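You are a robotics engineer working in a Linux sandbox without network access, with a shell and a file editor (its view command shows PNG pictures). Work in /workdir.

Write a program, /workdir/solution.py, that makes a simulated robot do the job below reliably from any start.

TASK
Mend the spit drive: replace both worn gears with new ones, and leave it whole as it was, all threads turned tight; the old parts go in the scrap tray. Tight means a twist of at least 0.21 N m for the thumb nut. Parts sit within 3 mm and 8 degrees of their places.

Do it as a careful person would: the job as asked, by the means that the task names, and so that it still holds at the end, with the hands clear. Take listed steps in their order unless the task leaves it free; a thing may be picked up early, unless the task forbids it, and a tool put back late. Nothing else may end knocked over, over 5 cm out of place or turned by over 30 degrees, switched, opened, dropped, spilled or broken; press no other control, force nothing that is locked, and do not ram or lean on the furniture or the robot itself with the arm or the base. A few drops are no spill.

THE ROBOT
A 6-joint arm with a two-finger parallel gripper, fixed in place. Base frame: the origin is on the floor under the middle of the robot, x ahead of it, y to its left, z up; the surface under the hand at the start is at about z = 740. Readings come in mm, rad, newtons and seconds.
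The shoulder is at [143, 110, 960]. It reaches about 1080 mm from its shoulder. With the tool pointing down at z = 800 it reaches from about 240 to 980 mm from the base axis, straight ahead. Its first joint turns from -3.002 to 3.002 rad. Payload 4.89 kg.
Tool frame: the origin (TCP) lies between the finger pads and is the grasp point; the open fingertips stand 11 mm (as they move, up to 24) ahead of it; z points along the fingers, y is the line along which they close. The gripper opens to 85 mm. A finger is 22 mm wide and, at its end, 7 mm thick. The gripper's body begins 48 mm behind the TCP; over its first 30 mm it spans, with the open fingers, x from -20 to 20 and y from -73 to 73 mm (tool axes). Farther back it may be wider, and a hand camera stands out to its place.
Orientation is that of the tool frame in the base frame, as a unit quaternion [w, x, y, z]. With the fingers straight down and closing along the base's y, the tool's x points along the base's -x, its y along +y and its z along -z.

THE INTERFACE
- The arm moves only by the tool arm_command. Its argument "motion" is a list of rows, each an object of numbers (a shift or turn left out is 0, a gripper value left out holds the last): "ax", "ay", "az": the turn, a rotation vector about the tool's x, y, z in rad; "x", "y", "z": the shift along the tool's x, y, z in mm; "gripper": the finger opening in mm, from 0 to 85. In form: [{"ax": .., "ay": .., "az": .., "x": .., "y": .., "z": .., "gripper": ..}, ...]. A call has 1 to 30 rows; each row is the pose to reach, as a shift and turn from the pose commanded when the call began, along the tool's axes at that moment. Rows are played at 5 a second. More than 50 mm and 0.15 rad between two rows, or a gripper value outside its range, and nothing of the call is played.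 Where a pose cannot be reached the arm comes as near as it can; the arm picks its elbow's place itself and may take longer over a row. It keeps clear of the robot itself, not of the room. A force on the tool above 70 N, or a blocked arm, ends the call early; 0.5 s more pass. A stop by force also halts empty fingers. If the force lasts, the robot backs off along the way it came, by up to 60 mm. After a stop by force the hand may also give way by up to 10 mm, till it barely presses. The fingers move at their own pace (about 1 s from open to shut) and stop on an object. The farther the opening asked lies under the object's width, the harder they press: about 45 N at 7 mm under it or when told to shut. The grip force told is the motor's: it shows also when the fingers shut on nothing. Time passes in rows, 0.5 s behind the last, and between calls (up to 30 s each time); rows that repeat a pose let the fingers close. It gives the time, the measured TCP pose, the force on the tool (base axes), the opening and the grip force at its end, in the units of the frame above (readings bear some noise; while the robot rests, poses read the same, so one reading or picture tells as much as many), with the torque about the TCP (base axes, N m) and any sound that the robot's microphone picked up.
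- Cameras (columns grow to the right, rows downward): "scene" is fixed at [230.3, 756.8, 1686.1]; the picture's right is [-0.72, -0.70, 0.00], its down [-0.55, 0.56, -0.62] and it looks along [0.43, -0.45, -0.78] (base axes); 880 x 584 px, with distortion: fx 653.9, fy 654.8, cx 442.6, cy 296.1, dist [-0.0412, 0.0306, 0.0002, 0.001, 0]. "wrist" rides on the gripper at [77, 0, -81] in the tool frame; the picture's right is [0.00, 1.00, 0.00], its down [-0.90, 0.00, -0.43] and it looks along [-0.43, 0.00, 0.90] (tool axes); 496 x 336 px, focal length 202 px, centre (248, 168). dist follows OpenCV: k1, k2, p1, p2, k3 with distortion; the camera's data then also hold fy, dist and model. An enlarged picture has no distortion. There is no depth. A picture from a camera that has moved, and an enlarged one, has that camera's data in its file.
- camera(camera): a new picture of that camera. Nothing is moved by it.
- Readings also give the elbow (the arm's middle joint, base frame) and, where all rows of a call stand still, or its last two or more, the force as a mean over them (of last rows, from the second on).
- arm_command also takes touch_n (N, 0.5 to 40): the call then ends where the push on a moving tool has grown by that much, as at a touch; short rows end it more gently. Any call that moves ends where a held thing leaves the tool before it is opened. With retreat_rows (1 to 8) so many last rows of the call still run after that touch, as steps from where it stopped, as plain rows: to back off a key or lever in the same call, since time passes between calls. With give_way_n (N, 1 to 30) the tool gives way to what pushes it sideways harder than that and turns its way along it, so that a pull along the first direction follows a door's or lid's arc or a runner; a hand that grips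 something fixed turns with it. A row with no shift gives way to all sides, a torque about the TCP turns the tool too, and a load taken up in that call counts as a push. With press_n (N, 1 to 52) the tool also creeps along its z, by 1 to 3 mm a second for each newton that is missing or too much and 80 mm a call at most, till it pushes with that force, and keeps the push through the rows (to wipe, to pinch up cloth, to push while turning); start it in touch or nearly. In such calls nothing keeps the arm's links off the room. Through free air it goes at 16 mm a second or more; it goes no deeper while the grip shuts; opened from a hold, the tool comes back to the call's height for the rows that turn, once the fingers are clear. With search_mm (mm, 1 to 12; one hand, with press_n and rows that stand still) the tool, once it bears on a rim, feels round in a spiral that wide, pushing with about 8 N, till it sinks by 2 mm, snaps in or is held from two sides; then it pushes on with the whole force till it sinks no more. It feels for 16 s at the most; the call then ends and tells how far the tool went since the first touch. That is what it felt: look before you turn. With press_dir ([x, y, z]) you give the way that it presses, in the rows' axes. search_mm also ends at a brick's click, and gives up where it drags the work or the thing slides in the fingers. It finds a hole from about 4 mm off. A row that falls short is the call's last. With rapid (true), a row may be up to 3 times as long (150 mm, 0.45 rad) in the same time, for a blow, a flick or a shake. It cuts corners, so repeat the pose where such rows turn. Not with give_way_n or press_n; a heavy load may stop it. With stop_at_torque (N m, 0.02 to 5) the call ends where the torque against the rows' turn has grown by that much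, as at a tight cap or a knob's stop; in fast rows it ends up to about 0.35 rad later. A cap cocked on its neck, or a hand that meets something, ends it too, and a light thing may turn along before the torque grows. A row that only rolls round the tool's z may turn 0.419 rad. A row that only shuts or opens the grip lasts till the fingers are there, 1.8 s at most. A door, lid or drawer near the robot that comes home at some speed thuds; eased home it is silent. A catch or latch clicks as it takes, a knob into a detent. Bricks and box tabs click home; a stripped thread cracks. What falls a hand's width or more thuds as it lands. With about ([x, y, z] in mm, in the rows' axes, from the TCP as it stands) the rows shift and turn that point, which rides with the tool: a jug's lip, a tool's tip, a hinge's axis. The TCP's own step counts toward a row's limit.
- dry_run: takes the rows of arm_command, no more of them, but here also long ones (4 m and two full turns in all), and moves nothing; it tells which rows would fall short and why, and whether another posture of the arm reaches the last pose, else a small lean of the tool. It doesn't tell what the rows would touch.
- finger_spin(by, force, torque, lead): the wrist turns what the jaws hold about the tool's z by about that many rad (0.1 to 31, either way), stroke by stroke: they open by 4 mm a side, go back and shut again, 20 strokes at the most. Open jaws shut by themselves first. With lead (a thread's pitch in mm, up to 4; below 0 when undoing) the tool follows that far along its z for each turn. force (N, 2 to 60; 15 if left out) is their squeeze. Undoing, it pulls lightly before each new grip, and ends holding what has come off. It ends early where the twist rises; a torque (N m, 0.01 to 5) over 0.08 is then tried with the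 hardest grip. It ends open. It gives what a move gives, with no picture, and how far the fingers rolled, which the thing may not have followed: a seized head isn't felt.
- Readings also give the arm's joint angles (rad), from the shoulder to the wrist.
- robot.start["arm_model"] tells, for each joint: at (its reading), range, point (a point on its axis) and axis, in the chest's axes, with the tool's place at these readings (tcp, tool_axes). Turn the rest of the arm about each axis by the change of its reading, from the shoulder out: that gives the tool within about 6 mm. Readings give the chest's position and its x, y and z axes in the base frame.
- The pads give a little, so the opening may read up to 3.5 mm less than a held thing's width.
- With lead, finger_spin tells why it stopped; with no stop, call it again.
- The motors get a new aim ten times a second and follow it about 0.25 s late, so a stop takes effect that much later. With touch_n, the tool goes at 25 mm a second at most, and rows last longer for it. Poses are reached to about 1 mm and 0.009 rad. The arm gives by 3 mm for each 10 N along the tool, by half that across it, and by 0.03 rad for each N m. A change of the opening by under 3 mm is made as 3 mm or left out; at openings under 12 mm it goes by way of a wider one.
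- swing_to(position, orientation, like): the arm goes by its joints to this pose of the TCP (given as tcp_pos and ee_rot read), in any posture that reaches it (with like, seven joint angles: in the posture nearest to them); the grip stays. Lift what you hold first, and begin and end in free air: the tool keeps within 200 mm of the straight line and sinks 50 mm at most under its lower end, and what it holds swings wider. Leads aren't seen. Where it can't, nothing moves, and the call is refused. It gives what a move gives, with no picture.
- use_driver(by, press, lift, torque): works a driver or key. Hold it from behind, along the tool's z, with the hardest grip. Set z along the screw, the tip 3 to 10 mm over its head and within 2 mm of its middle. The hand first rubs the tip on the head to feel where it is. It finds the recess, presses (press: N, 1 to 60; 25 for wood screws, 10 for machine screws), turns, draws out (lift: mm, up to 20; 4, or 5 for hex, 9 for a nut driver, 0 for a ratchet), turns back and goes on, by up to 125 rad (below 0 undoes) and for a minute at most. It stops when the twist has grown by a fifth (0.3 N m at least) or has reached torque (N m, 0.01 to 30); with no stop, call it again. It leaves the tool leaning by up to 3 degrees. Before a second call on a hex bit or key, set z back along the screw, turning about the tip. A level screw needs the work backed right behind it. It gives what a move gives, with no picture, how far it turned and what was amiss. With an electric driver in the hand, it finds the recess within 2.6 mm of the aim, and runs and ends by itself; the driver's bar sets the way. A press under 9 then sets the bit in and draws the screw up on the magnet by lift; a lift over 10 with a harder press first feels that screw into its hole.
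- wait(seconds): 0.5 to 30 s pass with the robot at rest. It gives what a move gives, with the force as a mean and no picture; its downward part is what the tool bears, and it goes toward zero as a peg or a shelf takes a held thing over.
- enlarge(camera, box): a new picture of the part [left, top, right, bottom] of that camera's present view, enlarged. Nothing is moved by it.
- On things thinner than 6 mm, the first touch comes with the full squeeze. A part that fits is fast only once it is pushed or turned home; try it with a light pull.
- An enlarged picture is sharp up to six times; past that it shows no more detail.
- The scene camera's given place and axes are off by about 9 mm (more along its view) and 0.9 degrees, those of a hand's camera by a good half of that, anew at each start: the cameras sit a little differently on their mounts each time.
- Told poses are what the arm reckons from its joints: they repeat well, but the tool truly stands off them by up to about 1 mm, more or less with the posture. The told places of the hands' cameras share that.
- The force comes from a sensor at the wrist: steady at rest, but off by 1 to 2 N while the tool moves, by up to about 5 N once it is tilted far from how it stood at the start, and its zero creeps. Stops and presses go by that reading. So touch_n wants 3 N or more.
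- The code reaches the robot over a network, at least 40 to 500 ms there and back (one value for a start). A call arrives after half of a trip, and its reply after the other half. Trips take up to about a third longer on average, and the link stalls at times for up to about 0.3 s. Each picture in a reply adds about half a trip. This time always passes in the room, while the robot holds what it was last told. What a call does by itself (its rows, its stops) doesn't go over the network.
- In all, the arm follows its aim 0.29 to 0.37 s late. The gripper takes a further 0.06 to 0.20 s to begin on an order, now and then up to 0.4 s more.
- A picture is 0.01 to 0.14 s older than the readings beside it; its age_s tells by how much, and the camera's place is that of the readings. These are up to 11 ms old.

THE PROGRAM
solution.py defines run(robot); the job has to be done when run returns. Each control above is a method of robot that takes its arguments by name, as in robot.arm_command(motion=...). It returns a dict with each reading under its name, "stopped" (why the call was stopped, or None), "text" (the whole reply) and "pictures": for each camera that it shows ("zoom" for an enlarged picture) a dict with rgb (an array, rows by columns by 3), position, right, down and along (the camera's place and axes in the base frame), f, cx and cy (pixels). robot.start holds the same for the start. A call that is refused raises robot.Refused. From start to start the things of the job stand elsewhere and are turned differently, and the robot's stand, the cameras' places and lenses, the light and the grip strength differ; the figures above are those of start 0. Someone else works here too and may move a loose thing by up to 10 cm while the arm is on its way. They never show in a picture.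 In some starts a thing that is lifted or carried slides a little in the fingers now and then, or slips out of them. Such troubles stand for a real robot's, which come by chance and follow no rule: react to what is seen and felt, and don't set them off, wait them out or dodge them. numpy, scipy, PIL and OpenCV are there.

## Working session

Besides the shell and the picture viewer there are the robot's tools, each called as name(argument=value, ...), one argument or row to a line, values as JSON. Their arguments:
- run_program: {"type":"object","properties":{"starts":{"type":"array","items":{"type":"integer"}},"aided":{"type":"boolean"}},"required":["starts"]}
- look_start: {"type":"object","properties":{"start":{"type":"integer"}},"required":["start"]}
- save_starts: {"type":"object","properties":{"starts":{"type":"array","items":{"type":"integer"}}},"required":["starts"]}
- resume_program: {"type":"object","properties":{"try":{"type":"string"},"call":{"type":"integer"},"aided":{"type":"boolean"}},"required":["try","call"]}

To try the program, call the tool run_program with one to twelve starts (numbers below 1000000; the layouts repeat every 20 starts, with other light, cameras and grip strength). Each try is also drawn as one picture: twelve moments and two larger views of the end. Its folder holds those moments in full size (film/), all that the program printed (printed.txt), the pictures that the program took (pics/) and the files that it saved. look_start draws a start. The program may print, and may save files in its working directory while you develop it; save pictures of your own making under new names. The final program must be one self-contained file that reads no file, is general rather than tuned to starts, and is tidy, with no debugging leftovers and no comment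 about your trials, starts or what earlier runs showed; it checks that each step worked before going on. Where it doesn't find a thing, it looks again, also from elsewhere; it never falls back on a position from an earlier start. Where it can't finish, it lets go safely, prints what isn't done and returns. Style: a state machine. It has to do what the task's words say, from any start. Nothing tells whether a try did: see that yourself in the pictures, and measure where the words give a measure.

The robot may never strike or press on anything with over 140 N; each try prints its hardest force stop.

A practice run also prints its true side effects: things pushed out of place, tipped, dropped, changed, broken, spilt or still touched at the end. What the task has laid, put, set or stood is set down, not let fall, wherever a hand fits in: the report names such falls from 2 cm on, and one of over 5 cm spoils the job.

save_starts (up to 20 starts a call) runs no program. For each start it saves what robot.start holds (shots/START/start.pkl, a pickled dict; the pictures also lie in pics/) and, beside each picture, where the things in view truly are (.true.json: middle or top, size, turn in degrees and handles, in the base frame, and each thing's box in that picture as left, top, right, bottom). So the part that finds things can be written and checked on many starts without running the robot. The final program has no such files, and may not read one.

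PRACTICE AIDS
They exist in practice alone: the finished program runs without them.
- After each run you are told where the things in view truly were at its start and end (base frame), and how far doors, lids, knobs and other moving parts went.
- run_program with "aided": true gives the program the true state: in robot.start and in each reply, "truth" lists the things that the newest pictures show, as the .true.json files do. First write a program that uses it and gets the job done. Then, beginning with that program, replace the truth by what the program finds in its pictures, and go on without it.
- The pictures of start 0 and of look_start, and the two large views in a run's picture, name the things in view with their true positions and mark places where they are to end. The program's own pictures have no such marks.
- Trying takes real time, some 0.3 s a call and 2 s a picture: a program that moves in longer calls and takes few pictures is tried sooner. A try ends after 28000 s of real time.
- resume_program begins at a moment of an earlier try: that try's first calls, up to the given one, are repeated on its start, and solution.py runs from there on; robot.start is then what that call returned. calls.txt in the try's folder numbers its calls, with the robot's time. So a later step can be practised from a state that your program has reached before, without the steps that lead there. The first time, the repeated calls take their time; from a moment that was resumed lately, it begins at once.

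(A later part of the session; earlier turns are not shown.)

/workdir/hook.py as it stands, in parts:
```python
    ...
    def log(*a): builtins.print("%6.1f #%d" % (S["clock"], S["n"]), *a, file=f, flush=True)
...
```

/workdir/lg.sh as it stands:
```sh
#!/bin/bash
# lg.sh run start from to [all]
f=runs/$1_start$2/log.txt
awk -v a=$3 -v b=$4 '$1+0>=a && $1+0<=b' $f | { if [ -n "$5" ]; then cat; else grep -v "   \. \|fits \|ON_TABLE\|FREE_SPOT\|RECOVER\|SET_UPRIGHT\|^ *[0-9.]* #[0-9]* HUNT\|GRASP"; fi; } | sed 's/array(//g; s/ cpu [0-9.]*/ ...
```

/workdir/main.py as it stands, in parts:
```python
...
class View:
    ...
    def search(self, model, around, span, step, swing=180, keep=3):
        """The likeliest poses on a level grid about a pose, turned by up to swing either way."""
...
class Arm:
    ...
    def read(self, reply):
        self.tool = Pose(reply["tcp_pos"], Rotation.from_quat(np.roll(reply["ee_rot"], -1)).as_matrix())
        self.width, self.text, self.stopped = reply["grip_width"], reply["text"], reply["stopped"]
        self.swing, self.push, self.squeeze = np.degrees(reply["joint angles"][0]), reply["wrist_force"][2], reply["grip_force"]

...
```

```bash
cd /workdir; W=200 ./lg.sh 029 154 510 1300 | grep -v guesses | head -90; ls runs/029_start154 | head -30; cat runs/029_start154/printed.txt | tail -40
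```

```text
 510.9 #208 INSPECT worn gear -> True [ 119.7 -230.2 0. ] y-105.0 t0.0 | true [ 119.3 -230.3 0.2] y-135.0 t0.0 tilt 0
 520.3 #213 DROP worn gear [ 197.2 -148.1 64.9] y-105.0 t0.0
 523.4 #215 PRINT put the worn gears in the tray: injected slip of the worn gear
 528.4 #219 SPOTS worn gear -> [[211.2, -66.9, 10. ]), [265.1, -94.9, 17.8]), [ 214.3, -173.8, 24.7])]
 537.0 #223 anyhow fit 0.66 shown 0.50 [211.5 -67. 22. ] y-81.4 t131.9
 537.0 #223 EXAMINE worn gear -> at [211.2 -66.9 10. ] True [211.5 -67. 22. ] y-81.4 t131.9 | true [209.3 -76.3 -13.8] y176.0 t0.0 tilt 132
 537.0 #226 PLAN_RESCUE worn gear -> [197. -89.8 43.4] y155.1 t43.5 w 10 euler [ 65.1 -9.4 -42.6] room 12.1
 562.8 #231 PARK worn gear
 576.1 #238 SPOTS worn gear -> [[ 377.6, -148.8, 10. ]), [381.6, -64.8, 10. ]), [ 252.3, -199.7, 36. ])]
 584.3 #242 anyhow fit 0.76 shown 0.61 [ 377.6 -150.8 -0.2] y-62.9 t0.2
 584.3 #242 EXAMINE worn gear -> at [ 377.6 -150.7 7. ] True [ 377.6 -150.8 0.1] y-62.9 t0.2 | true [ 377.3 -151.3 0.2] y57.0 t0.0 tilt 0
 590.3 #244 INSPECT worn gear -> True [ 377.8 -151.2 0. ] y-62.7 t0.0 | true [ 377.3 -151.3 0.2] y57.0 t0.0 tilt 0
 590.3 #244 SCRAP_GEAR
 591.8 #246 INSPECT worn gear -> True [ 377.4 -151.1 0. ] y-62.7 t0.0 | true [ 377.3 -151.3 0.2] y57.0 t0.0 tilt 0
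 600.8 #252 SIGHT_TRAY -> [305.3 -34.3 0. ] y0.1 t0.0
 610.8 #258 SIGHT_TRAY -> [305.1 -34.6 0. ] y-0.1 t0.0
 610.8 #259 INSPECT worn gear -> True [333. -34.3 4. ] y-62.4 t0.0 | true [333.3 -34.3 4.2] y58.0 t0.0 tilt 0
 610.8 #259 FIT_GEAR
 615.2 #261 MESHING_PHASE [21. -0.2 8. ] y15.0 t0.0 -> 14.900784151415778
 617.6 #263 INSPECT new gear -> True [-186.4 114.2 0. ] y-68.1 t0.0 | true [-185.8 113.7 0.2] y22.0 t0.0 tilt 0
 624.7 #267 INSERT new gear [21. -0.2 8. ] y14.9 t0.0 58
 627.8 #269 SIGHT_HELD new gear -> [21.1 -0.6 74.1] y-74.6 t0.4 rel [ 0.5 0. 37.4] | true [21.3 -0.3 74.2] y15.0 t0.0 tilt 0
 636.3 #274 INSPECT new gear 6 -> True [20.7 0.1 8. ] y14.8 t0.3 | true [21.3 -0.3 8.2] y15.0 t0.0 tilt 0
 636.3 #274 SCRAP_GEAR
 638.6 #276 INSPECT worn gear -> True [-63. -0. 8.] y15.0 t0.0 | true [-62.7 -0.3 8.2] y15.0 t0.0 tilt 0
 650.4 #282 SIGHT_TRAY -> [305.2 -34.5 0. ] y-0.0 t0.0
 660.9 #288 SIGHT_TRAY -> [305.1 -34.6 0. ] y-0.0 t0.0
 660.9 #289 INSPECT worn gear -> True [278.2 -34.1 4. ] y22.2 t0.0 | true [278.3 -34.3 4.2] y22.0 t0.0 tilt 0
 660.9 #289 FIT_GEAR
 665.4 #291 MESHING_PHASE [-63. -0. 8.] y15.0 t0.0 -> 14.996398188139565
 668.9 #293 INSPECT new gear -> True [-432.1 -73.8 0. ] y-9.1 t0.0 | true [-431.7 -74.4 0.2] y111.0 t0.0 tilt 0
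 675.9 #297 INSERT new gear [-63. -0. 8.] y15.0 t0.0 58
 682.5 #299 DROP new gear [-133.9 -14.2 74. ] y-13.9 t0.0
 685.1 #301 PRINT fit the new gears: injected slip of the new gear
 689.5 #305 SPOTS new gear -> [[-146.8, -16.7, 21.5]), [-155.2, -144.6, 12.9]), [-69.4, -8.8, 32. ])]
 697.7 #309 anyhow fit 0.77 shown 0.39 [-146.8 -11.6 26.9] y-168.4 t91.5
 697.7 #309 EXAMINE new gear -> at [-146.8 -16.7 21.5] True [-146.8 -11.6 26.9] y-168.4 t91.5 | true [-146.7 -23.3 0.2] y-180.0 t0.0 tilt 91
 697.7 #316 PLAN_RESCUE new gear -> [-135.2 -17.4 59.5] y-179.7 t3.1 w 10 euler [-269.7 2.8 -1.5] room 2.0
 726.5 #321 PARK new gear
 738.9 #328 SPOTS new gear -> [[-230.9, -153.1, 10. ]), [-124. , -157.9, 12.7]), [ -68.4, -157.8, 12.5])]
 746.8 #332 anyhow fit 0.86 shown 0.61 [-233.6 -148.4 -0.2] y-107.2 t0.3
 746.8 #332 EXAMINE new gear -> at [-233.4 -148.1 7. ] True [-233.6 -148.4 0.1] y-107.2 t0.3 | true [-233.7 -148.3 0.2] y73.0 t0.0 tilt 0
 753.0 #334 INSPECT new gear -> True [-233.6 -148.7 0. ] y-107.1 t0.0 | true [-233.7 -148.3 0.2] y73.0 t0.0 tilt 0
 753.0 #334 FIT_GEAR
 755.5 #336 MESHING_PHASE [-63. -0. 8.] y15.0 t0.0 -> 14.97903707095388
 757.9 #338 INSPECT new gear -> True [-233.4 -148.7 0. ] y-107.2 t0.0 | true [-233.7 -148.3 0.2] y73.0 t0.0 tilt 0
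 765.0 #342 INSERT new gear [-63. -0. 8.] y15.0 t0.0 58
 768.1 #344 SIGHT_HELD new gear -> [-62.7 0.1 74.6] y-105.6 t0.3 rel [ 0.3 0.1 37.1] | true [-62.7 -0.3 75.2] y74.0 t0.0 tilt 0
 776.7 #349 INSPECT new gear 6 -> True [-62.8 0.2 7.8] y14.7 t0.3 | true [-62.7 -0.3 8.2] y75.0 t0.0 tilt 0
 776.7 #349 FIT_COVER
 780.2 #351 INSPECT cover -> True [ -0. -129.3 0. ] y-0.1 t0.0 | true [ 0.3 -129.3 0.2] y0.0 t0.0 tilt 0
 787.1 #355 INSERT cover [ 0. 0. 34.] y-0.0 t0.0 40
 789.9 #357 SIGHT_HELD cover -> [ 0.5 -0.6 81.6] y0.1 t0.7 rel [ 0.7 20.9 30.3] | true [ 0.3 -0.3 81.2] y0.0 t0.0 tilt 0
 798.9 #362 INSPECT cover 6 -> True [-0.3 0.4 33.9] y-0.0 t0.8 | true [ 0.3 0.7 34.2] y0.0 t0.0 tilt 0
 798.9 #362 FIT_NUT
 801.9 #364 INSPECT thumb nut -> True [ 300.7 -150.9 0. ] y-110.8 t0.0 | true [ 300.3 -151.3 0.2] y-21.0 t0.0 tilt 0
 808.9 #368 INSERT thumb nut [154.2 -0.1 44. ] y-0.1 t0.0 28
 811.0 #370 SIGHT_HELD thumb nut -> [154. -0.7 79.6] y-120.6 t0.4 rel [ 0. -0. 27.4] | true [154.3 -1.3 80.2] y-31.0 t0.0 tilt 0
 816.1 #372 SCREW_ON thumb nut
 909.8 #400 INSPECT thumb nut 6 -> True [154.2 0.2 36.8] y10.5 t0.3 | true [154.3 -0.3 37.2] y-50.0 t0.0 tilt 0
 909.8 #400 FIT_NUT
 914.3 #402 INSPECT thumb nut -> True [-219.8 -69.4 0. ] y-112.7 t0.0 | true [-219.7 -69.3 0.2] y-23.0 t0.0 tilt 0
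 921.5 #406 INSERT thumb nut [-154.2 -0.1 44. ] y-0.1 t0.0 28
 924.1 #408 SIGHT_HELD thumb nut -> [-154.4 -0.4 79.2] y-90.0 t0.5 rel [-0.7 0.1 27.2] | true [-153.7 -0.3 79.2] y0.0 t0.0 tilt 0
 929.2 #410 SCREW_ON thumb nut
1024.1 #438 INSPECT thumb nut 6 -> True [-154. -0. 36.8] y10.1 t0.3 | true [-153.7 -0.3 37.2] y-20.0 t0.0 tilt 0
1024.1 #438 FIT_CRANK
1027.9 #440 INSPECT crank -> True [ 220.3 -150. 2.8] y14.7 t15.7 | true [ 227.3 -177.3 -11.8] y14.0 t0.0 tilt 16
1035.3 #444 INSERT crank [105. 0. 48.] y15.2 t0.0 30
1037.4 #446 SIGHT_HELD crank -> [104.8 0.9 84.6] y15.2 t0.4 rel [-0.8 0.1 28. ] | true [111.3 -21.3 85.2] y15.0 t0.0 tilt 0
1045.4 #450 PRESS_HOME crank
1062.8 #462 INSPECT crank 6 -> False [105. 0. 48.] y15.2 t0.0 | true [172.3 -66.3 -3.8] y16.0 t0.0 tilt 90
1062.8 #462 PRINT push the crank home: the crank does not sit in its place
1066.7 #465 SPOTS crank -> [[176.8, -47.2, 44.2]), [107.1, -9.2, 67.2]), [238.1, -4.3, 40.4])]
1080.1 #469 anyhow fit 0.62 shown 0.63 [186.4 -34.5 12. ] y16.6 t90.0
1080.1 #469 EXAMINE crank -> at [176.8 -47.2 44.2] True [186.4 -34.5 12.4] y16.6 t90.0 | true [172.3 -66.3 -3.8] y16.0 t0.0 tilt 90
1080.1 #473 PLAN_RESCUE crank -> [149.8 -86.5 31.4] y108.4 t30.3 w 17.6 euler [18.4 30. -4.9] room 3.4
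1096.9 #478 PARK crank
1115.0 #486 SPOTS crank -> [[181.4, -92.6, 10. ]), [181.4, -7.7, 15.1]), [ 29.4, -192.7, 10. ])]
1127.4 #490 anyhow fit 0.71 shown 0.67 [178.7 -89.1 3.6] y15.1 t16.4
1127.4 #490 EXAMINE crank -> at [181.4 -92.6 10. ] True [178.7 -89.1 3.4] y15.1 t16.4 | true [ 186.3 -118.3 -11.8] y15.0 t0.0 tilt 16
1132.3 #492 INSPECT crank -> True [179.2 -90.2 2.8] y15.1 t15.7 | true [ 186.3 -118.3 -11.8] y15.0 t0.0 tilt 16
1132.3 #492 FIT_CRANK
1133.9 #494 INSPECT crank -> True [178.9 -90.3 2.8] y15.0 t15.6 | true [ 186.3 -118.3 -11.8] y15.0 t0.0 tilt 16
1141.3 #498 INSERT crank [105. 0. 48.] y15.2 t0.0 30
1144.0 #500 SIGHT_HELD crank -> [104.7 -0.3 85.1] y14.9 t0.5 rel [-0.2 0.1 27.6] | true [110.3 -22.3 85.2] y15.0 t0.0 tilt 0
1152.2 #504 PRESS_HOME crank
1169.6 #516 INSPECT crank 6 -> False [105. 0. 48.] y15.2 t0.0 | true [162.3 -81.3 -3.8] y-25.0 t0.0 tilt 90
1169.6 #516 PRINT push the crank home: the crank does not sit in its place
1174.0 #519 SPOTS crank -> [[190.6, -70.6, 10. ]), [106.6, -8.7, 67.2]), [167.4, -16.9, 63. ])]
calls.txt
film
film.png
log.txt
pics
printed.txt
solution.py
state_000.pkl
state_001.pkl
state_015.pkl
state_021.pkl
state_033.pkl
state_067.pkl
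state_101.pkl
state_117.pkl
state_128.pkl
state_206.pkl
state_244.pkl
state_259.pkl
state_274.pkl
state_289.pkl
state_334.pkl
state_349.pkl
state_362.pkl
state_400.pkl
state_438.pkl
state_492.pkl
state_546.pkl
state_599.pkl
state_654.pkl
300 Setback while trying to lift the cover: the held part slipped out
351 Setback while trying to put the worn gears in the tray: injected slip of the worn gear
523 Setback while trying to put the worn gears in the tray: injected slip of the worn gear
685 Setback while trying to fit the new gears: injected slip of the new gear
1063 Setback while trying to push the crank home: the crank does not sit in its place
1170 Setback while trying to push the crank home: the crank does not sit in its place
1278 Setback while trying to push the crank home: the crank does not sit in its place
1378 Setback while trying to push the crank home: the crank does not sit in its place
1482 Setback while trying to push the crank home: the crank does not sit in its place
1585 Setback while trying to push the crank home: the crank does not sit in its place
1690 Setback while trying to push the crank home: the crank does not sit in its place
1720 Setback while trying to push the crank home: the held part slipped out
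1726 Not done: could not push the crank home. Not in its final place: crank.
```

```bash
cd /workdir; W=260 ./lg.sh 029 154 293 302 all;  W=260 ./lg.sh 029 154 362 407 all
```

```text
 293.1 #102 . arm_co 12 [ 21.4 -0.4 108.7] y89.7 t0.1 F [0.5, 0.3, 0.0] Mz -0.01 w 23.7 
 293.1 #103 fits [(0.74, 0.93), (0.4, 0.89)]
 293.1 #103 INSPECT cover -> True [-0.1 -0.6 34. ] y0.0 t0.0 | true [ 0.3 -0.3 34.2] y0.0 t0.0 tilt 0
 293.1 #103 GRASP cover
 295.1 #104 . arm_co 5 [21.4 -0.4 87.8] y89.7 t0.0 F [0.4, 0.0, 0.6] Mz 0.0 w 23.7 
 296.8 #105 . arm_co 5 {'touch_n': 6} [21.4 -0.4 63.6] y90.2 t0.0 F [0.5, 0.3, 0.6] Mz 0.0 w 23.7 
 298.1 #106 . arm_co 1 [21.4 -0.4 63.7] y90.2 t0.1 F [0.5, 0.1, 0.8] Mz 0.0 w 9.9 
 300.3 #107 . arm_co 8 {'touch_n': 20} [ 21.3 -0.5 103.3] y90.2 t0.0 F [0.1, 0.2, 0.1] Mz -0.02 w 0.0 ['stopped in row 8: the held thing left the tool; the commanded pose is now the measured one']
 300.3 #107 PRINT lift the cover: the held part slipped out
 300.3 #107 RECOVER
 302.0 #108 . arm_co 1 [ 21.2 -0.5 103. ] y90.2 t0.1 F [0.7, 0.2, 0.2] Mz -0.02 w 14.8 
 362.7 #144 . arm_co 11 [123.4 -11.8 120.3] y24.5 t0.1 F [0.3, 0.1, 0.2] Mz 0.01 w 85.3 
 362.7 #145 anyhow fit 0.69 shown 0.40 [131.8 -19.9 25.4] y-126.1 t89.8
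 362.7 #145 EXAMINE worn gear -> at [123.5 -11.9 27. ] True [131.8 -19.9 25.4] y-126.1 t89.8 | true [122.3 -13.3 1.2] y-127.0 t0.0 tilt 90
 362.7 #145 SET_UPRIGHT worn gear
 362.7 #153 PLAN_RESCUE worn gear -> [108.1 -2.3 45.4] y143.0 t9.8 w 15.4 euler [53. -9.8 -0.3] room 1.6
 385.2 #154 . arm_co 18 [102. 2. 90.1] y143.1 t9.9 F [-0.4, 0.0, 0.4] Mz 0.02 w 24.4 
 385.2 #154 GRASP worn gear [108.1 -2.3 45.4] y-37.0 t170.2 15.4
 386.9 #155 . arm_co 5 [104.6 0. 68.6] y143.0 t9.9 F [-0.2, 0.1, 0.4] Mz 0.02 w 24.4 
 389.9 #156 . arm_co 11 {'touch_n': 6} [108.1 -2.1 44.7] y143.0 t9.9 F [-0.1, -0.1, 0.1] Mz 0.01 w 24.4 
 391.2 #157 . arm_co 1 [108.1 -2.1 44.9] y143.0 t9.9 F [-0.2, 0.0, 0.4] Mz 0.01 w 18.1 
 393.9 #158 . arm_co 10 {'touch_n': 20} [108.1 -2.2 95.4] y142.9 t10.0 F [-0.1, 0.3, -1.4] Mz -0.02 w 18.1 
 393.9 #158 PARK worn gear
 393.9 #159 FREE_SPOT worn gear -> [ 20. -230. 15.5] y-113.1 t51.0
 397.5 #160 . arm_co 13 [ 20.1 -219.3 89.6] y90.0 t29.2 F [0.2, 0.9, 0.5] Mz -0.04 w 18.1 
 401.6 #161 . arm_co 17 {'touch_n': 4} [ 20.8 -219.1 41.3] y90.0 t29.1 F [0.1, 1.3, 0.5] Mz -0.06 w 18.1 
 402.9 #162 . arm_co 1 [ 20.8 -219.2 41.4] y90.0 t29.1 F [0.0, 1.2, 1.8] Mz -0.05 w 29.3 
 404.5 #163 . arm_co 4 [ 20. -241.2 80.5] y90.2 t29.0 F [0.2, 1.3, 1.2] Mz -0.09 w 29.3 
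 404.5 #163 HUNT worn gear
 406.2 #164 . arm_co 5 [ 19.7 -229.9 184.3] y90.2 t0.2 F [0.4, 0.4, 0.3] Mz 0.0 w 85.3 
 406.2 #165 ON_TABLE 3 0.55 [ 20. -230. 0.] y90.0 t0.0 400 -> []
 406.2 #165 SPOTS worn gear -> [[119.1, -33. , 43. ]), [227.9, -80. , 30.2]), [113.6, -48.8, 10. ])]
```

```bash
cd /workdir; W=200 ./lg.sh 029 147 280 720 | grep -v "guesses\|anyhow" | head -70; cat runs/029_start147/printed.txt | tail
```

```text
 287.5 #106 SCRAP_GEAR
 290.2 #108 INSPECT worn gear -> True [21.2 -0.1 8. ] y15.1 t0.0 | true [22.1 0.5 8.7] y14.9 t0.0 tilt 0
 301.3 #113 DROP worn gear [148.6 -16.4 91.5] y18.4 t0.0
 303.6 #115 PRINT put the worn gears in the tray: injected slip of the worn gear
 308.4 #119 SPOTS worn gear -> [[212.6, -49.7, 10. ]), [254.6, -90.3, 39.9]), [230.2, -12.6, 39.4])]
 315.8 #123 EXAMINE worn gear -> at [212.6 -49.7 10. ] True [216.8 -47.6 21.7] y-97.2 t130.7 | true [213. -54.7 -12.3] y82.9 t0.0 tilt 131
 315.8 #125 PLAN_RESCUE worn gear -> [206. -70.9 43.8] y147.5 t41.0 w 10 euler [ 57.5 -4.1 -40.9] room 7.6
 338.9 #130 PARK worn gear
 351.7 #137 SPOTS worn gear -> [[ 340.6, -231.6, 10. ]), [ 281.9, -164.5, 24.7]), [-18.4, -49. , 15.6])]
 359.7 #141 EXAMINE worn gear -> at [ 340.6 -231.6 10. ] True [ 346.1 -229.4 0.1] y-18.9 t0.3 | true [ 346.8 -228.9 0.7] y160.9 t0.0 tilt 0
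 365.8 #143 INSPECT worn gear -> True [ 346. -229. 0.] y-19.0 t0.0 | true [ 346.8 -228.9 0.7] y160.9 t0.0 tilt 0
 365.8 #143 SCRAP_GEAR
 367.1 #145 INSPECT worn gear -> True [ 346.1 -229.1 0. ] y-19.0 t0.0 | true [ 346.8 -228.9 0.7] y160.9 t0.0 tilt 0
 377.8 #150 DROP worn gear [304.3 -36.3 112.8] y-19.0 t0.0
 380.3 #152 PRINT put the worn gears in the tray: injected slip of the worn gear
 384.8 #156 SPOTS worn gear -> [[305.4, -33.7, 12.9]), [ 276.6, -141.7, 33.6]), [369.6, -59.6, 38.2])]
 392.7 #160 EXAMINE worn gear -> at [305.4 -33.7 12.9] True [304.7 -34.9 3.6] y-143.7 t0.2 | true [305. -34.9 4.7] y155.9 t0.0 tilt 0
 392.7 #162 PLAN_RESCUE worn gear -> [304.8 -34.9 41.2] y-158.7 t0.2 w 15.4 euler [-248.7 0.1 -0.1] room 13.0
 411.0 #167 PARK worn gear
 422.4 #174 SPOTS worn gear -> [[ 380.5, -211.1, 10. ]), [ 281.9, -161.5, 22.4]), [266. , -95.7, 20.9])]
 430.1 #178 EXAMINE worn gear -> at [ 380.5 -211.1 10. ] True [ 379.8 -209.4 0.1] y105.2 t0.3 | true [ 379.8 -209. 0.7] y44.9 t0.0 tilt 0
 437.2 #180 INSPECT worn gear -> True [ 379.7 -209.6 0. ] y105.0 t0.0 | true [ 379.8 -209. 0.7] y44.9 t0.0 tilt 0
 437.2 #180 SCRAP_GEAR
 438.6 #182 INSPECT worn gear -> True [ 379.7 -209.7 0. ] y105.0 t0.0 | true [ 379.8 -209. 0.7] y44.9 t0.0 tilt 0
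 450.4 #190 SIGHT_TRAY -> [306.6 -34.1 0. ] y-0.9 t0.0
 460.9 #196 SIGHT_TRAY -> [307. -34.2 0. ] y-0.2 t0.0
 460.9 #197 INSPECT worn gear -> True [333.8 -33.5 4. ] y104.4 t0.0 | true [335. -33.9 4.7] y43.9 t0.0 tilt 0
 460.9 #197 FIT_GEAR
 465.8 #199 MESHING_PHASE [21.2 -0.1 8. ] y15.1 t0.0 -> 14.94205567176374
 468.3 #201 INSPECT new gear -> True [-210.3 -135.3 0. ] y-3.7 t0.0 | true [-209.1 -134.2 0.7] y115.9 t0.0 tilt 0
 475.6 #205 INSERT new gear [21.2 -0.1 8. ] y14.9 t0.0 58
 478.9 #207 SIGHT_HELD new gear -> [21.6 0.5 73.9] y-20.0 t0.3 rel [-0.7 -0. 37.3] | true [23.1 1.5 74.7] y99.9 t0.0 tilt 0
 487.2 #212 INSPECT new gear 6 -> True [20.8 -0. 8. ] y14.9 t0.3 | true [22.1 0.5 8.7] y104.9 t0.0 tilt 0
 487.2 #212 SCRAP_GEAR
 489.4 #214 INSPECT worn gear -> True [-62.9 -0. 8. ] y15.0 t0.0 | true [-61.9 0.6 8.7] y14.9 t0.0 tilt 0
 501.4 #219 DROP worn gear [144.3 -19.2 95.7] y19.2 t0.0
 503.9 #221 PRINT put the worn gears in the tray: injected slip of the worn gear
 508.4 #225 SPOTS worn gear -> [[128.6, -27.4, 44.1]), [231.2, -39.6, 37.3])]
 514.9 #229 EXAMINE worn gear -> at [128.6 -27.4 44.1] False [144.3 -19.2 95.7] y19.2 t0.0 | true [125. -17.6 1.7] y6.9 t0.0 tilt 90
 528.2 #233 EXAMINE worn gear -> at [128.6 -27.4 44.1] False [144.3 -19.2 95.7] y19.2 t0.0 | true [125. -17.6 1.7] y6.9 t0.0 tilt 90
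 539.4 #237 EXAMINE worn gear -> at [231.2 -39.6 37.3] False [144.3 -19.2 95.7] y19.2 t0.0 | true [125. -17.6 1.7] y6.9 t0.0 tilt 90
 547.4 #239 SPOTS worn gear -> [[128. , -14.8, 26.9]), [ 77. , -49.9, 28.5]), [ 9.2, -49.5, 27.9])]
 556.0 #243 EXAMINE worn gear -> at [128. -14.8 26.9] True [125.1 -29.3 24.8] y-171.5 t89.7 | true [125. -17.6 1.7] y6.9 t0.0 tilt 90
 556.0 #252 PLAN_RESCUE worn gear -> [125.3 -24.8 61.3] y97.8 t19.8 w 30 euler [ 7.8 -19.7 1.3] room 5.5
 582.8 #257 PARK worn gear
 594.0 #264 SPOTS worn gear -> [[ 121.1, -266.7, 10. ]), [-260. , -82.7, 14.2]), [141.3, -49. , 11.9])]
 602.1 #268 EXAMINE worn gear -> at [ 121.1 -266.7 10. ] True [ 120.5 -262.3 0.1] y-17.2 t0.4 | true [ 120.7 -261.6 0.7] y-77.1 t0.0 tilt 0
 607.2 #270 INSPECT worn gear -> True [ 120.3 -262.4 0. ] y-17.0 t0.0 | true [ 120.7 -261.6 0.7] y-77.1 t0.0 tilt 0
 607.2 #270 SCRAP_GEAR
 608.6 #272 INSPECT worn gear -> True [ 120.4 -262.5 0. ] y-17.0 t0.0 | true [ 120.7 -261.6 0.7] y-77.1 t0.0 tilt 0
 618.0 #278 SIGHT_TRAY -> [305.5 -34.3 0. ] y-0.7 t0.0
 627.9 #284 SIGHT_TRAY -> [305.6 -34. 0. ] y-0.1 t0.0
 627.9 #285 INSPECT worn gear -> True [279.2 -34.4 4. ] y-16.4 t0.0 | true [280. -34.8 4.7] y-76.1 t0.0 tilt 0
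 627.9 #285 FIT_GEAR
 632.0 #287 MESHING_PHASE [-62.9 -0. 8. ] y15.0 t0.0 -> 15.021076318148417
 636.3 #289 INSPECT new gear -> True [-269.2 41.7 0. ] y9.9 t0.0 | true [-267.9 42.9 0.7] y9.9 t0.0 tilt 0
 643.2 #293 PARK new gear
 652.8 #300 INSPECT new gear -> True [-320.3 -130.3 0. ] y10.6 t0.0 | true [-319.1 -129. 0.7] y10.9 t0.0 tilt 0
 659.4 #304 INSERT new gear [-62.9 -0. 8. ] y15.0 t0.0 58
 662.9 #306 SIGHT_HELD new gear -> [-62.7 -0.6 73. ] y15.3 t0.6 rel [ 0. 0.1 37.9] | true [-61.9 0.6 73.7] y14.9 t0.0 tilt 0
 671.4 #311 INSPECT new gear 6 -> True [-62.7 -0.3 8. ] y14.9 t0.4 | true [-61.9 0.6 8.7] y14.9 t0.0 tilt 0
 671.4 #311 FIT_COVER
 675.1 #313 INSPECT cover -> True [ 39.6 -170.1 0. ] y-0.3 t0.0 | true [ 40.8 -169.5 0.7] y-0.1 t0.0 tilt 0
 681.7 #317 INSERT cover [ 0. 0. 34.] y0.0 t0.0 40
 683.6 #319 SIGHT_HELD cover -> [ 0.7 -0.6 81.8] y0.3 t1.2 rel [ 0.9 20.7 29.9] | true [ 1.1 0.5 81.7] y-0.1 t0.0 tilt 0
 692.3 #324 INSPECT cover 6 -> True [-0.3 0.5 33.8] y-0.0 t0.7 | true [ 1.1 1.5 34.7] y-0.1 t0.0 tilt 0
 692.3 #324 FIT_NUT
 695.4 #326 INSPECT thumb nut -> True [ 339.5 -150.2 0. ] y-112.3 t0.0 | true [ 339.9 -149.9 0.7] y-22.1 t0.0 tilt 0
 701.9 #330 INSERT thumb nut [154.3 -0.2 44. ] y-0.1 t0.0 28
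 704.1 #332 SIGHT_HELD thumb nut -> [154.2 0.3 79.5] y-120.0 t0.3 rel [-0.2 0. 27.5] | true [155.1 0.3 80.7] y-30.1 t0.0 tilt 0
304 Setback while trying to put the worn gears in the tray: injected slip of the worn gear
380 Setback while trying to put the worn gears in the tray: injected slip of the worn gear
504 Setback while trying to put the worn gears in the tray: injected slip of the worn gear
954 The spit drive is mended.
```

```bash
cd /workdir; cat src/d_arm.py; cat t24.py
```

```text
# ---------------------------------------------------------------------------- the arm

DOWN = Pose(R=np.diag([-1.0, 1.0, -1.0]))
CAMERA_SEAT = at(77, 0, -81, pitch=-25.5) @ at(yaw=90)      # the wrist camera in the tool frame
WRIST_PICTURE = np.array([496, 336])
NEAREST = 295           # how near the wrist may come to the first joint's axis
MOST_TURN = 112.5       # how far the hand may turn to either side of the heading that it faces


def hand_at(point, yaw, lean=0):
    """The tool pointing down, its camera trailing on the heading yaw, its fingers tipped ahead by lean."""
    return at(*point, yaw=yaw, pitch=-lean) @ DOWN


def hand_yaw(tool):
    return (tool @ DOWN).yaw


def backed(tool, distance):
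    return tool @ at(z=-distance)


def fingertip(opening):
    """How far the fingertips stand ahead of the TCP."""
    return np.interp(opening, (16, 30, 45, 85), (24.6, 23.8, 21.9, 11.1))


def finger_boxes(opening):
    """Boxes (low corner, high corner) round the fingers and their links, in the tool frame."""
    tip, half = fingertip(opening), opening / 2
    boxes = [((-11.5, half - 0.3, tip - 38), (11.5, half + 8, tip)),
             ((-11.5, half + 5, tip - 45), (11.5, half + 15, tip - 13)),
             ((-19, half + 2, -38), (19, half / 2 + 42, tip - 36)),
             ((-20, half / 2 + 8, -80), (20, 73, -38))]
    return boxes + [((low[0], -high[1], low[2]), (high[0], -low[1], high[2])) for low, high in boxes]


def finger_solids(tool, opening):
    return [prism(rectangle(*np.subtract(high, low)[:2], *np.add(high, low)[:2] / 2), low[2], high[2]).placed(tool)
            for low, high in finger_boxes(opening)]


@functools.lru_cache(maxsize=64)
def hand_points(opening, fine=False):
    """Points all over the fingers, the camera and the wrist, in the tool frame; if fine, dense on the fingertips."""
    points = [lifted(ring(44, 10), z) for z in range(-260, -79, 45)]
    for low, high in finger_boxes(opening) + [((45, -25, -125), (105, 25, -58))]:
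        spacing = 5 if fine and high[2] > -5 else 16
        ticks = [np.linspace(a, b, 2 + int((b - a) / spacing)) for a, b in zip(low, high)]
        points.append(np.array(list(itertools.product(*ticks))))
    return np.vstack(points)


class Arm:
    """The robot's moves and readings. It keeps track of the commanded pose, which rows start from."""

    def __init__(self, robot):
        self.robot = robot
        self.facing = 0         # the heading about which the hand turns to either side
        self.read(robot.start)
        self.aim = self.tool
        points = np.array(robot.start["arm_model"]["point"]) + robot.start["chest position"]
        sideways = np.array(robot.start["arm_model"]["axis"][1])
        upper, fore = (np.linalg.norm(np.cross(link, sideways)) for link in np.diff(points[2:5], axis=0))
        tcp = np.array(robot.start["arm_model"]["tcp"]) + robot.start["chest position"]
        self.shoulder, self.span = points[0], upper + fore
        self.offset = (points[5] - points[0]) @ sideways
        self.wrist = np.linalg.norm(np.cross(points[6] - points[5], robot.start["arm_model"]["axis"][6]))
        self.hand = np.linalg.norm(np.cross(tcp - points[5], robot.start["arm_model"]["axis"][5]))

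    def read(self, reply):
        self.tool = Pose(reply["tcp_pos"], Rotation.from_quat(np.roll(reply["ee_rot"], -1)).as_matrix())
        self.width, self.text, self.stopped = reply["grip_width"], reply["text"], reply["stopped"]
        self.swing, self.push, self.squeeze = np.degrees(reply["joint angles"][0]), reply["wrist_force"][2], reply["grip_force"]

    def spare_reach(self, tool):
        """How far a pose lies within the arm's reach, on the far side or on the near one."""
        knuckle = tool((0, 0, -self.hand)) - self.shoulder
        out = np.sqrt(max(knuckle[:2] @ knuckle[:2] - self.offset ** 2, 1))
        plane = at(yaw=heading(knuckle) - np.degrees(np.arctan2(self.offset, out))).R
        link = unit(np.cross(tool.R[:, 2], plane[:, 1]))
        stretch = np.linalg.norm(plane @ (out, 0, knuckle[2]) - self.wrist * link)
        return min(self.span - stretch, np.linalg.norm(knuckle[:2]) - NEAREST)

    def within_reach(self, tool):
        """The pose, drawn toward the middle of the arm's range until it is reached with ease."""
        middle = self.shoulder[:2] + 0.7 * self.span * unit((tool.p - self.shoulder)[:2])
        poses = [tool.shifted(*share * (middle - tool.p[:2])) for share in np.linspace(0, 1, 40)]
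        return next((pose for pose in poses if self.spare_reach(pose) > 15), poses[-1])

    def reaches(self, *poses):
        """Whether the arm would get to the last pose by way of the others, as it is now posed."""
        return "fall short" not in self.robot.dry_run(motion=self.rows(poses))["text"]

    def turn_range(self):
        """The headings that the hand may take: within its last joint's range, the camera off the far side."""
        swing = self.facing + wrap(self.swing - self.facing)
        return max(self.facing - MOST_TURN, swing - 165), min(self.facing + MOST_TURN, swing + 165)

    def between(self, start, end, step):
        """Poses from start to end, the hand turning by way of the side that it faces."""
        angles = np.array([Rotation.from_matrix((pose @ DOWN).R).as_euler("ZYX", degrees=True) for pose in (start, end)])
        angles[:, 0] = self.facing + wrap(angles[:, 0] - self.facing)
        turn = angles[1] - angles[0]
        count = int(np.ceil(max(np.linalg.norm(end.p - start.p) / step, np.abs(turn).sum() / 8, 1)))
        return [at(*start.p + k / count * (end.p - start.p), *angles[0] + k / count * turn) @ DOWN
                for k in range(1, count + 1)]

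    def play(self, rows, end, **options):
        """Sends rows that end at a pose; tells whether they ran through."""
        start = self.aim
        self.read(self.robot.arm_command(motion=rows, **options))
        self.aim = self.tool if self.stopped or "out of reach" in self.text else end
        if "out of reach" in self.text:
            raise Setback("a pose was out of reach")
        if not self.stopped:
            return True
        if "by as much as was asked" in self.stopped:
            way = unit(end.p - start.p)
            self.aim = Pose(start.p + way * ((self.tool.p - start.p) @ way), start.R)
        elif "torque" not in self.stopped:
            raise Setback("the held part slipped out" if "left the tool" in self.stopped else "the arm was blocked")
        return False

    def rows(self, poses, opening=None):
        shifts = [self.aim.inverse() @ pose for pose in poses]
        fingers = {} if opening is None else {"gripper": float(opening)}
        return [dict(zip(("x", "y", "z", "ax", "ay", "az"), np.r_[shift.p, Rotation.from_matrix(shift.R).as_rotvec()].tolist()),
                     **fingers) for shift in shifts]

    def follow(self, poses, opening=None, **options):
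        batches = [poses[first:first + 22] for first in range(0, len(poses), 22)]
        return all(self.play(self.rows(batch, opening), batch[-1], **options) for batch in batches)

    def move(self, *targets, step=40, opening=None):
        """Goes through free air by way of the targets, and trims the tracked pose by the reading."""
        poses = []
        for start, end in zip((self.aim,) + targets, targets):
            poses += self.between(start, end, step) + [end]
        self.follow(poses, opening)
        error = np.r_[self.tool.p - self.aim.p, Rotation.from_matrix(self.tool.R @ self.aim.R.T).as_rotvec()]
        self.aim = self.aim.nudged(error * (0.8 if np.linalg.norm(error[:3]) > 1.5 else 0.3))

    def feel(self, target, force, slow=0, creep=1.5):
        """Goes straight to the target, creeping over the last stretch; tells whether it met something."""
        way = target.p - self.aim.p
        near = target.shifted(*-unit(way) * min(slow, np.linalg.norm(way)))
        poses = self.between(self.aim, near, 5) + (self.between(near, target, creep) if slow else [])
        return not self.follow(poses, touch_n=force)

    def grip(self, opening):
        self.play([{"gripper": float(opening)}], self.aim)

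    def roll_rows(self, angle, sink, step=23):
        count = int(np.ceil(max(abs(angle) / step, abs(sink) / 0.55, 1)))
        return [{"az": float(np.radians(angle) * k / count), "z": float(sink * k / count)} for k in range(1, count + 1)]

    def roll(self, angle, sink=0, step=23, **options):
        """Turns the tool clockwise about its axis while it sinks; tells whether it ran through."""
        return self.play(self.roll_rows(angle, sink, step), self.aim @ at(z=sink, yaw=angle), **options)

    def regrip(self, yaw, height, opening):
        """Opens the upright hand, rolls it to a heading and height, and shuts it again."""
        angle = wrap(hand_yaw(self.aim) - self.facing) - wrap(yaw - self.facing)
        sink = self.aim.p[2] - height
        rows = self.roll_rows(angle, sink)
        rows = [{"gripper": float(opening)}] + rows + [rows[-1], dict(rows[-1], gripper=0.0)]
        self.play(rows, self.aim @ at(z=sink, yaw=angle))

    def tighten(self, torque):
        """Turns what is between the fingers clockwise; tells whether the twist rose to the torque."""
        self.read(self.robot.finger_spin(by=1.2, force=25, torque=torque, lead=PITCH))
        self.aim = self.tool
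        return "rose to the torque" in self.text


class Eyes:
    """The two cameras, with what has been learnt of their mounts and colours."""

    def __init__(self, robot, arm):
        self.robot, self.arm = robot, arm
        self.mounts = {"wrist": Pose(), "scene": Pose()}
        self.woods = {"wrist": None, "scene": None}
        self.slack = None       # how far the arm's readings lie off the told place of its camera

    def scene(self):
        picture = self.robot.camera(camera="scene")["pictures"]["scene"]
        return View(picture, self.mounts["scene"], self.woods["scene"], finger_solids(self.arm.tool, self.arm.width))

    def wrist(self, point=None, radius=None):
        """A picture from the hand: the whole view, or enlarged to a radius about a point."""
        frame = None if point is None else self.frame(point, radius)
        if frame is None:
            picture = self.robot.camera(camera="wrist")["pictures"]["wrist"]
        else:
            picture = self.robot.enlarge(camera="wrist", box=frame)["pictures"]["zoom"]
        tool = told_pose(picture) @ CAMERA_SEAT.inverse()
        slack = self.arm.tool.p - tool.p
        self.slack = slack if self.slack is None else self.slack + 0.2 * (slack - self.slack)
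        tool = tool.shifted(*self.slack)
        view = View(dict(picture, position=picture["position"] + self.slack), self.mounts["wrist"],
                    self.woods["wrist"], finger_solids(tool, self.arm.width))
        view.tool = tool
        return view

    def frame(self, point, radius):
        """The part of the hand's picture that shows a radius about a point; None if that is most of it."""
        lens = self.robot.start["pictures"]["wrist"]
        local = (self.arm.tool @ CAMERA_SEAT @ self.mounts["wrist"]).inverse()(point)
        half = WRIST_PICTURE / 2 * max(lens["f"] * radius / max(local[2], 1) / (WRIST_PICTURE[1] / 2), 1 / 6)
        if half[1] > 0.45 * WRIST_PICTURE[1]:
            return None
        middle = np.clip(local[:2] / local[2] * lens["f"] + (lens["cx"], lens["cy"]), half, WRIST_PICTURE - half)
        return [int(round(edge)) for edge in np.r_[middle - half, middle + half]]

# rescue planning on poses reconstructed from logs (no pictures needed)
from main import *
import pickle,glob,re,sys,time,multiprocessing as mp
np.set_printoptions(precision=1,suppress=True,linewidth=200)
MODEL={'crank':CRANK,'new gear':NEW_GEAR,'worn gear':WORN_GEAR,'thumb nut':NUT,'cover':COVER}
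vec=lambda s:np.array([float(x) for x in s.split()])
P_=lambda x:Pose(x['p'],x['R'])
class R:
    def __init__(s,k): s.start=pickle.load(open('shots/%d/start.pkl'%(k%20),'rb'))
    def dry_run(s,motion): return {'text':'every row is in reach'}
def bare(d,n):
    f=[p for p in sorted(glob.glob(d+'/state_*.pkl')) if int(p[-7:-4])<=n][-1]; st=pickle.load(open(f,'rb'))['job']
    b=Worker(R(int(d.split('start')[1]))); b.table=st['table']; b.set_drive(P_(st['drive']))
    b.leaflet=P_(st['leaflet']) if st['leaflet'] else None; b.tray=P_(st['tray'])
    part=lambda x:Part(x['name'],MODEL[x['name']],P_(x['pose']),P_(x['seat']) if x['seat'] else None,off=x['off'],done=x['done'])
    b.cover,b.crank=part(st['cover']),part(st['crank']); b.nuts,b.worn,b.new=([part(x) for x in st[n]] for n in('nuts','worn','new'))
    return b
def cases(runs):
    seen=set()
    for d in sorted(sum((glob.glob('runs/%s_start*'%r) for r in runs),[])):
        for l in open(d+'/log.txt'):
            m=re.search(r'#(\d+) EXAMINE (\w+ gear) -> at \[.*?\] True \[(.*?)\] y(\S+) t(\S+) \| true \[(.*?)\] y(\S+) t\S+ tilt (\d+)',l)
            if not m: continue
            p,tr,t=vec(m[3]),vec(m[6]),np.radians(float(m[5])); key=(d,tuple((tr[:2]/12).round()))
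            if key in seen or int(m[8])<10 or abs(tr[1])>80 or abs(tr[0])>200 or abs(float(m[5])-int(m[8]))>5: continue
            seen.add(key); z=np.r_[unit(tr[:2]-p[:2])*np.sin(t),np.cos(t)]
            h=at(yaw=float(m[4])).R; x=unit(np.cross(h[:,1],z)); x*=np.sign(x@h[:,0])
            yield d,int(m[1]),m[2],Pose(p,np.column_stack([x,np.cross(z,x),z])),tr
def one(c):
    d,n,name,pose,tr=c; b=bare(d,n); part=next(p for p in (b.worn if name=='worn gear' else b.new) if not p.done); part.pose=b.drive@pose
    solids=b.obstacles(part,fine=True)+[b.table_top(-1.3)]; out=[]; t=time.time()
    for i in range(1):
        try: tool,w=b.plan_rescue(part)
        except Setback: out.append('none'); break
        b.pinched.append(tool); r=b.plan_rest(part,tool.inverse()@part.pose,w)
        out.append('w%.1f room %.1f lean %.0f rest %.0f/%d'%(w,b.room(tool,w+TIGHT_PLAY,solids,True),(tool@DOWN).tilt,r[0],r[1]))
    return '%s %.0f %s %s %.0fs'%(d[-2:],pose.tilt,tr[:2],' | '.join(out),(time.time()-t)/2)
if __name__=='__main__':
    with mp.Pool(2) as P:
        for r in P.imap(one,list(cases(sys.argv[1:]))): print(r)
```

```bash
cd /workdir; cat ed.py; cp -r src src_bak029; python3 - <<'E'
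import re,glob,collections
res=collections.defaultdict(list)
for f in sorted(glob.glob('runs/02[3-9]_start*/log.txt')):
    L=open(f).read().split('\n')
    for i,l in enumerate(L):
        m=re.search(r'GRASP (\w+(?: \w+)?) \[.*\] y\S+ t\S+ ([\d.]+)\s*$',l)
        if m:
            for k in L[i+1:i+5]:
                mm=re.search(r'arm_co 1 .* w ([\d.]+)',k)
                if mm: res[(m[1].split()[-1],m[2])].append(float(mm[1])); break
for k,v in sorted(res.items()): print(k,sorted(v))
E
```

```text
def sub(p,a,b,n=1):
    s=open(p).read(); assert s.count(a)>=1,(p,a); open(p,'w').write(s.replace(a,b) if n==0 else s.replace(a,b,n))
def between(p,a,b,new):
    s=open(p).read(); i=s.index(a); j=s.index(b,i); open(p,'w').write(s[:i]+new+s[j:])
G,P,V,A,J=['/workdir/src/%s.py'%n for n in 'a_geo b_parts c_view d_arm e_job'.split()]
B,K,J=['/workdir/src/%s.py'%n for n in 'e_bench f_worker g_job'.split()]
('cover', '10') [9.9, 10.0, 10.0, 10.1]
('crank', '17.6') [0.0, 17.5, 17.6, 17.6, 17.9, 17.9, 17.9, 17.9, 17.9, 18.0, 18.0, 18.1, 18.1, 18.1, 18.1, 18.1, 18.2, 18.2]
('crank', '24') [23.7]
('gear', '10') [9.9, 9.9, 9.9, 9.9, 9.9, 9.9, 10.0, 10.0, 10.0, 10.0, 10.0, 10.0, 10.1, 10.1, 10.1, 10.1, 10.1, 10.1]
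('gear', '15') [10.5, 12.5]
('gear', '15.4') [14.9, 14.9, 15.0, 15.1, 15.1, 15.2, 15.2, 15.2, 15.2, 15.2, 15.2, 15.2, 15.2, 15.2, 15.2, 15.6, 15.6, 15.7, 15.8, 15.9, 15.9, 16.0, 16.0, 16.1, 16.1, 18.1]
('gear', '30') [12.5, 29.2, 29.3, 29.6, 29.7, 29.7, 29.7]
('gear', '36') [35.9, 35.9, 36.0]
('gear', '40.2') [0.0, 39.5, 39.5, 39.6, 39.6, 39.6, 39.6, 39.7, 39.7, 39.7, 39.7, 39.7, 39.7, 39.9, 39.9, 40.0, 40.0, 40.0, 40.1, 40.1, 44.4, 46.5, 47.2]
('nut', '28.8') [27.6, 27.6, 27.7, 27.7, 27.7, 27.8, 28.1, 28.7, 28.9, 30.1]
```

```bash
cd /workdir; python3 - <<'E'
import re,glob,collections
import numpy as np
res=collections.defaultdict(list)
for f in sorted(glob.glob('runs/02[1-9]_start*/log.txt')):
    L=open(f).read().split('\n')
    for i,l in enumerate(L):
        m=re.search(r'(PARK|INSERT) (thumb nut|crank|cover|new gear|worn gear)',l)
        if m:
            for k in L[i-2:i][::-1]:
                mm=re.search(r'arm_co .* w ([\d.]+)',k)
                if mm: res[m[2]].append(float(mm[1])); break
for k,v in sorted(res.items()): print(k,len(v),sorted(collections.Counter(np.round(np.array(v)*2)/2).items()))
E
```

```text
cover 153 [(np.float64(10.0), 153)]
crank 164 [(np.float64(17.5), 2), (np.float64(18.0), 15), (np.float64(23.5), 1), (np.float64(24.0), 146)]
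new gear 224 [(np.float64(10.0), 6), (np.float64(14.5), 6), (np.float64(15.0), 72), (np.float64(15.5), 72), (np.float64(16.0), 49), (np.float64(29.0), 1), (np.float64(29.5), 1), (np.float64(36.0), 2), (np.float64(39.5), 9), (np.float64(40.0), 6)]
thumb nut 310 [(np.float64(27.5), 224), (np.float64(28.0), 50), (np.float64(28.5), 3), (np.float64(29.0), 6), (np.float64(29.5), 21), (np.float64(30.0), 6)]
worn gear 34 [(np.float64(10.0), 12), (np.float64(10.5), 1), (np.float64(15.0), 6), (np.float64(16.0), 6), (np.float64(18.0), 1), (np.float64(29.5), 4), (np.float64(39.5), 3), (np.float64(40.0), 1)]
```

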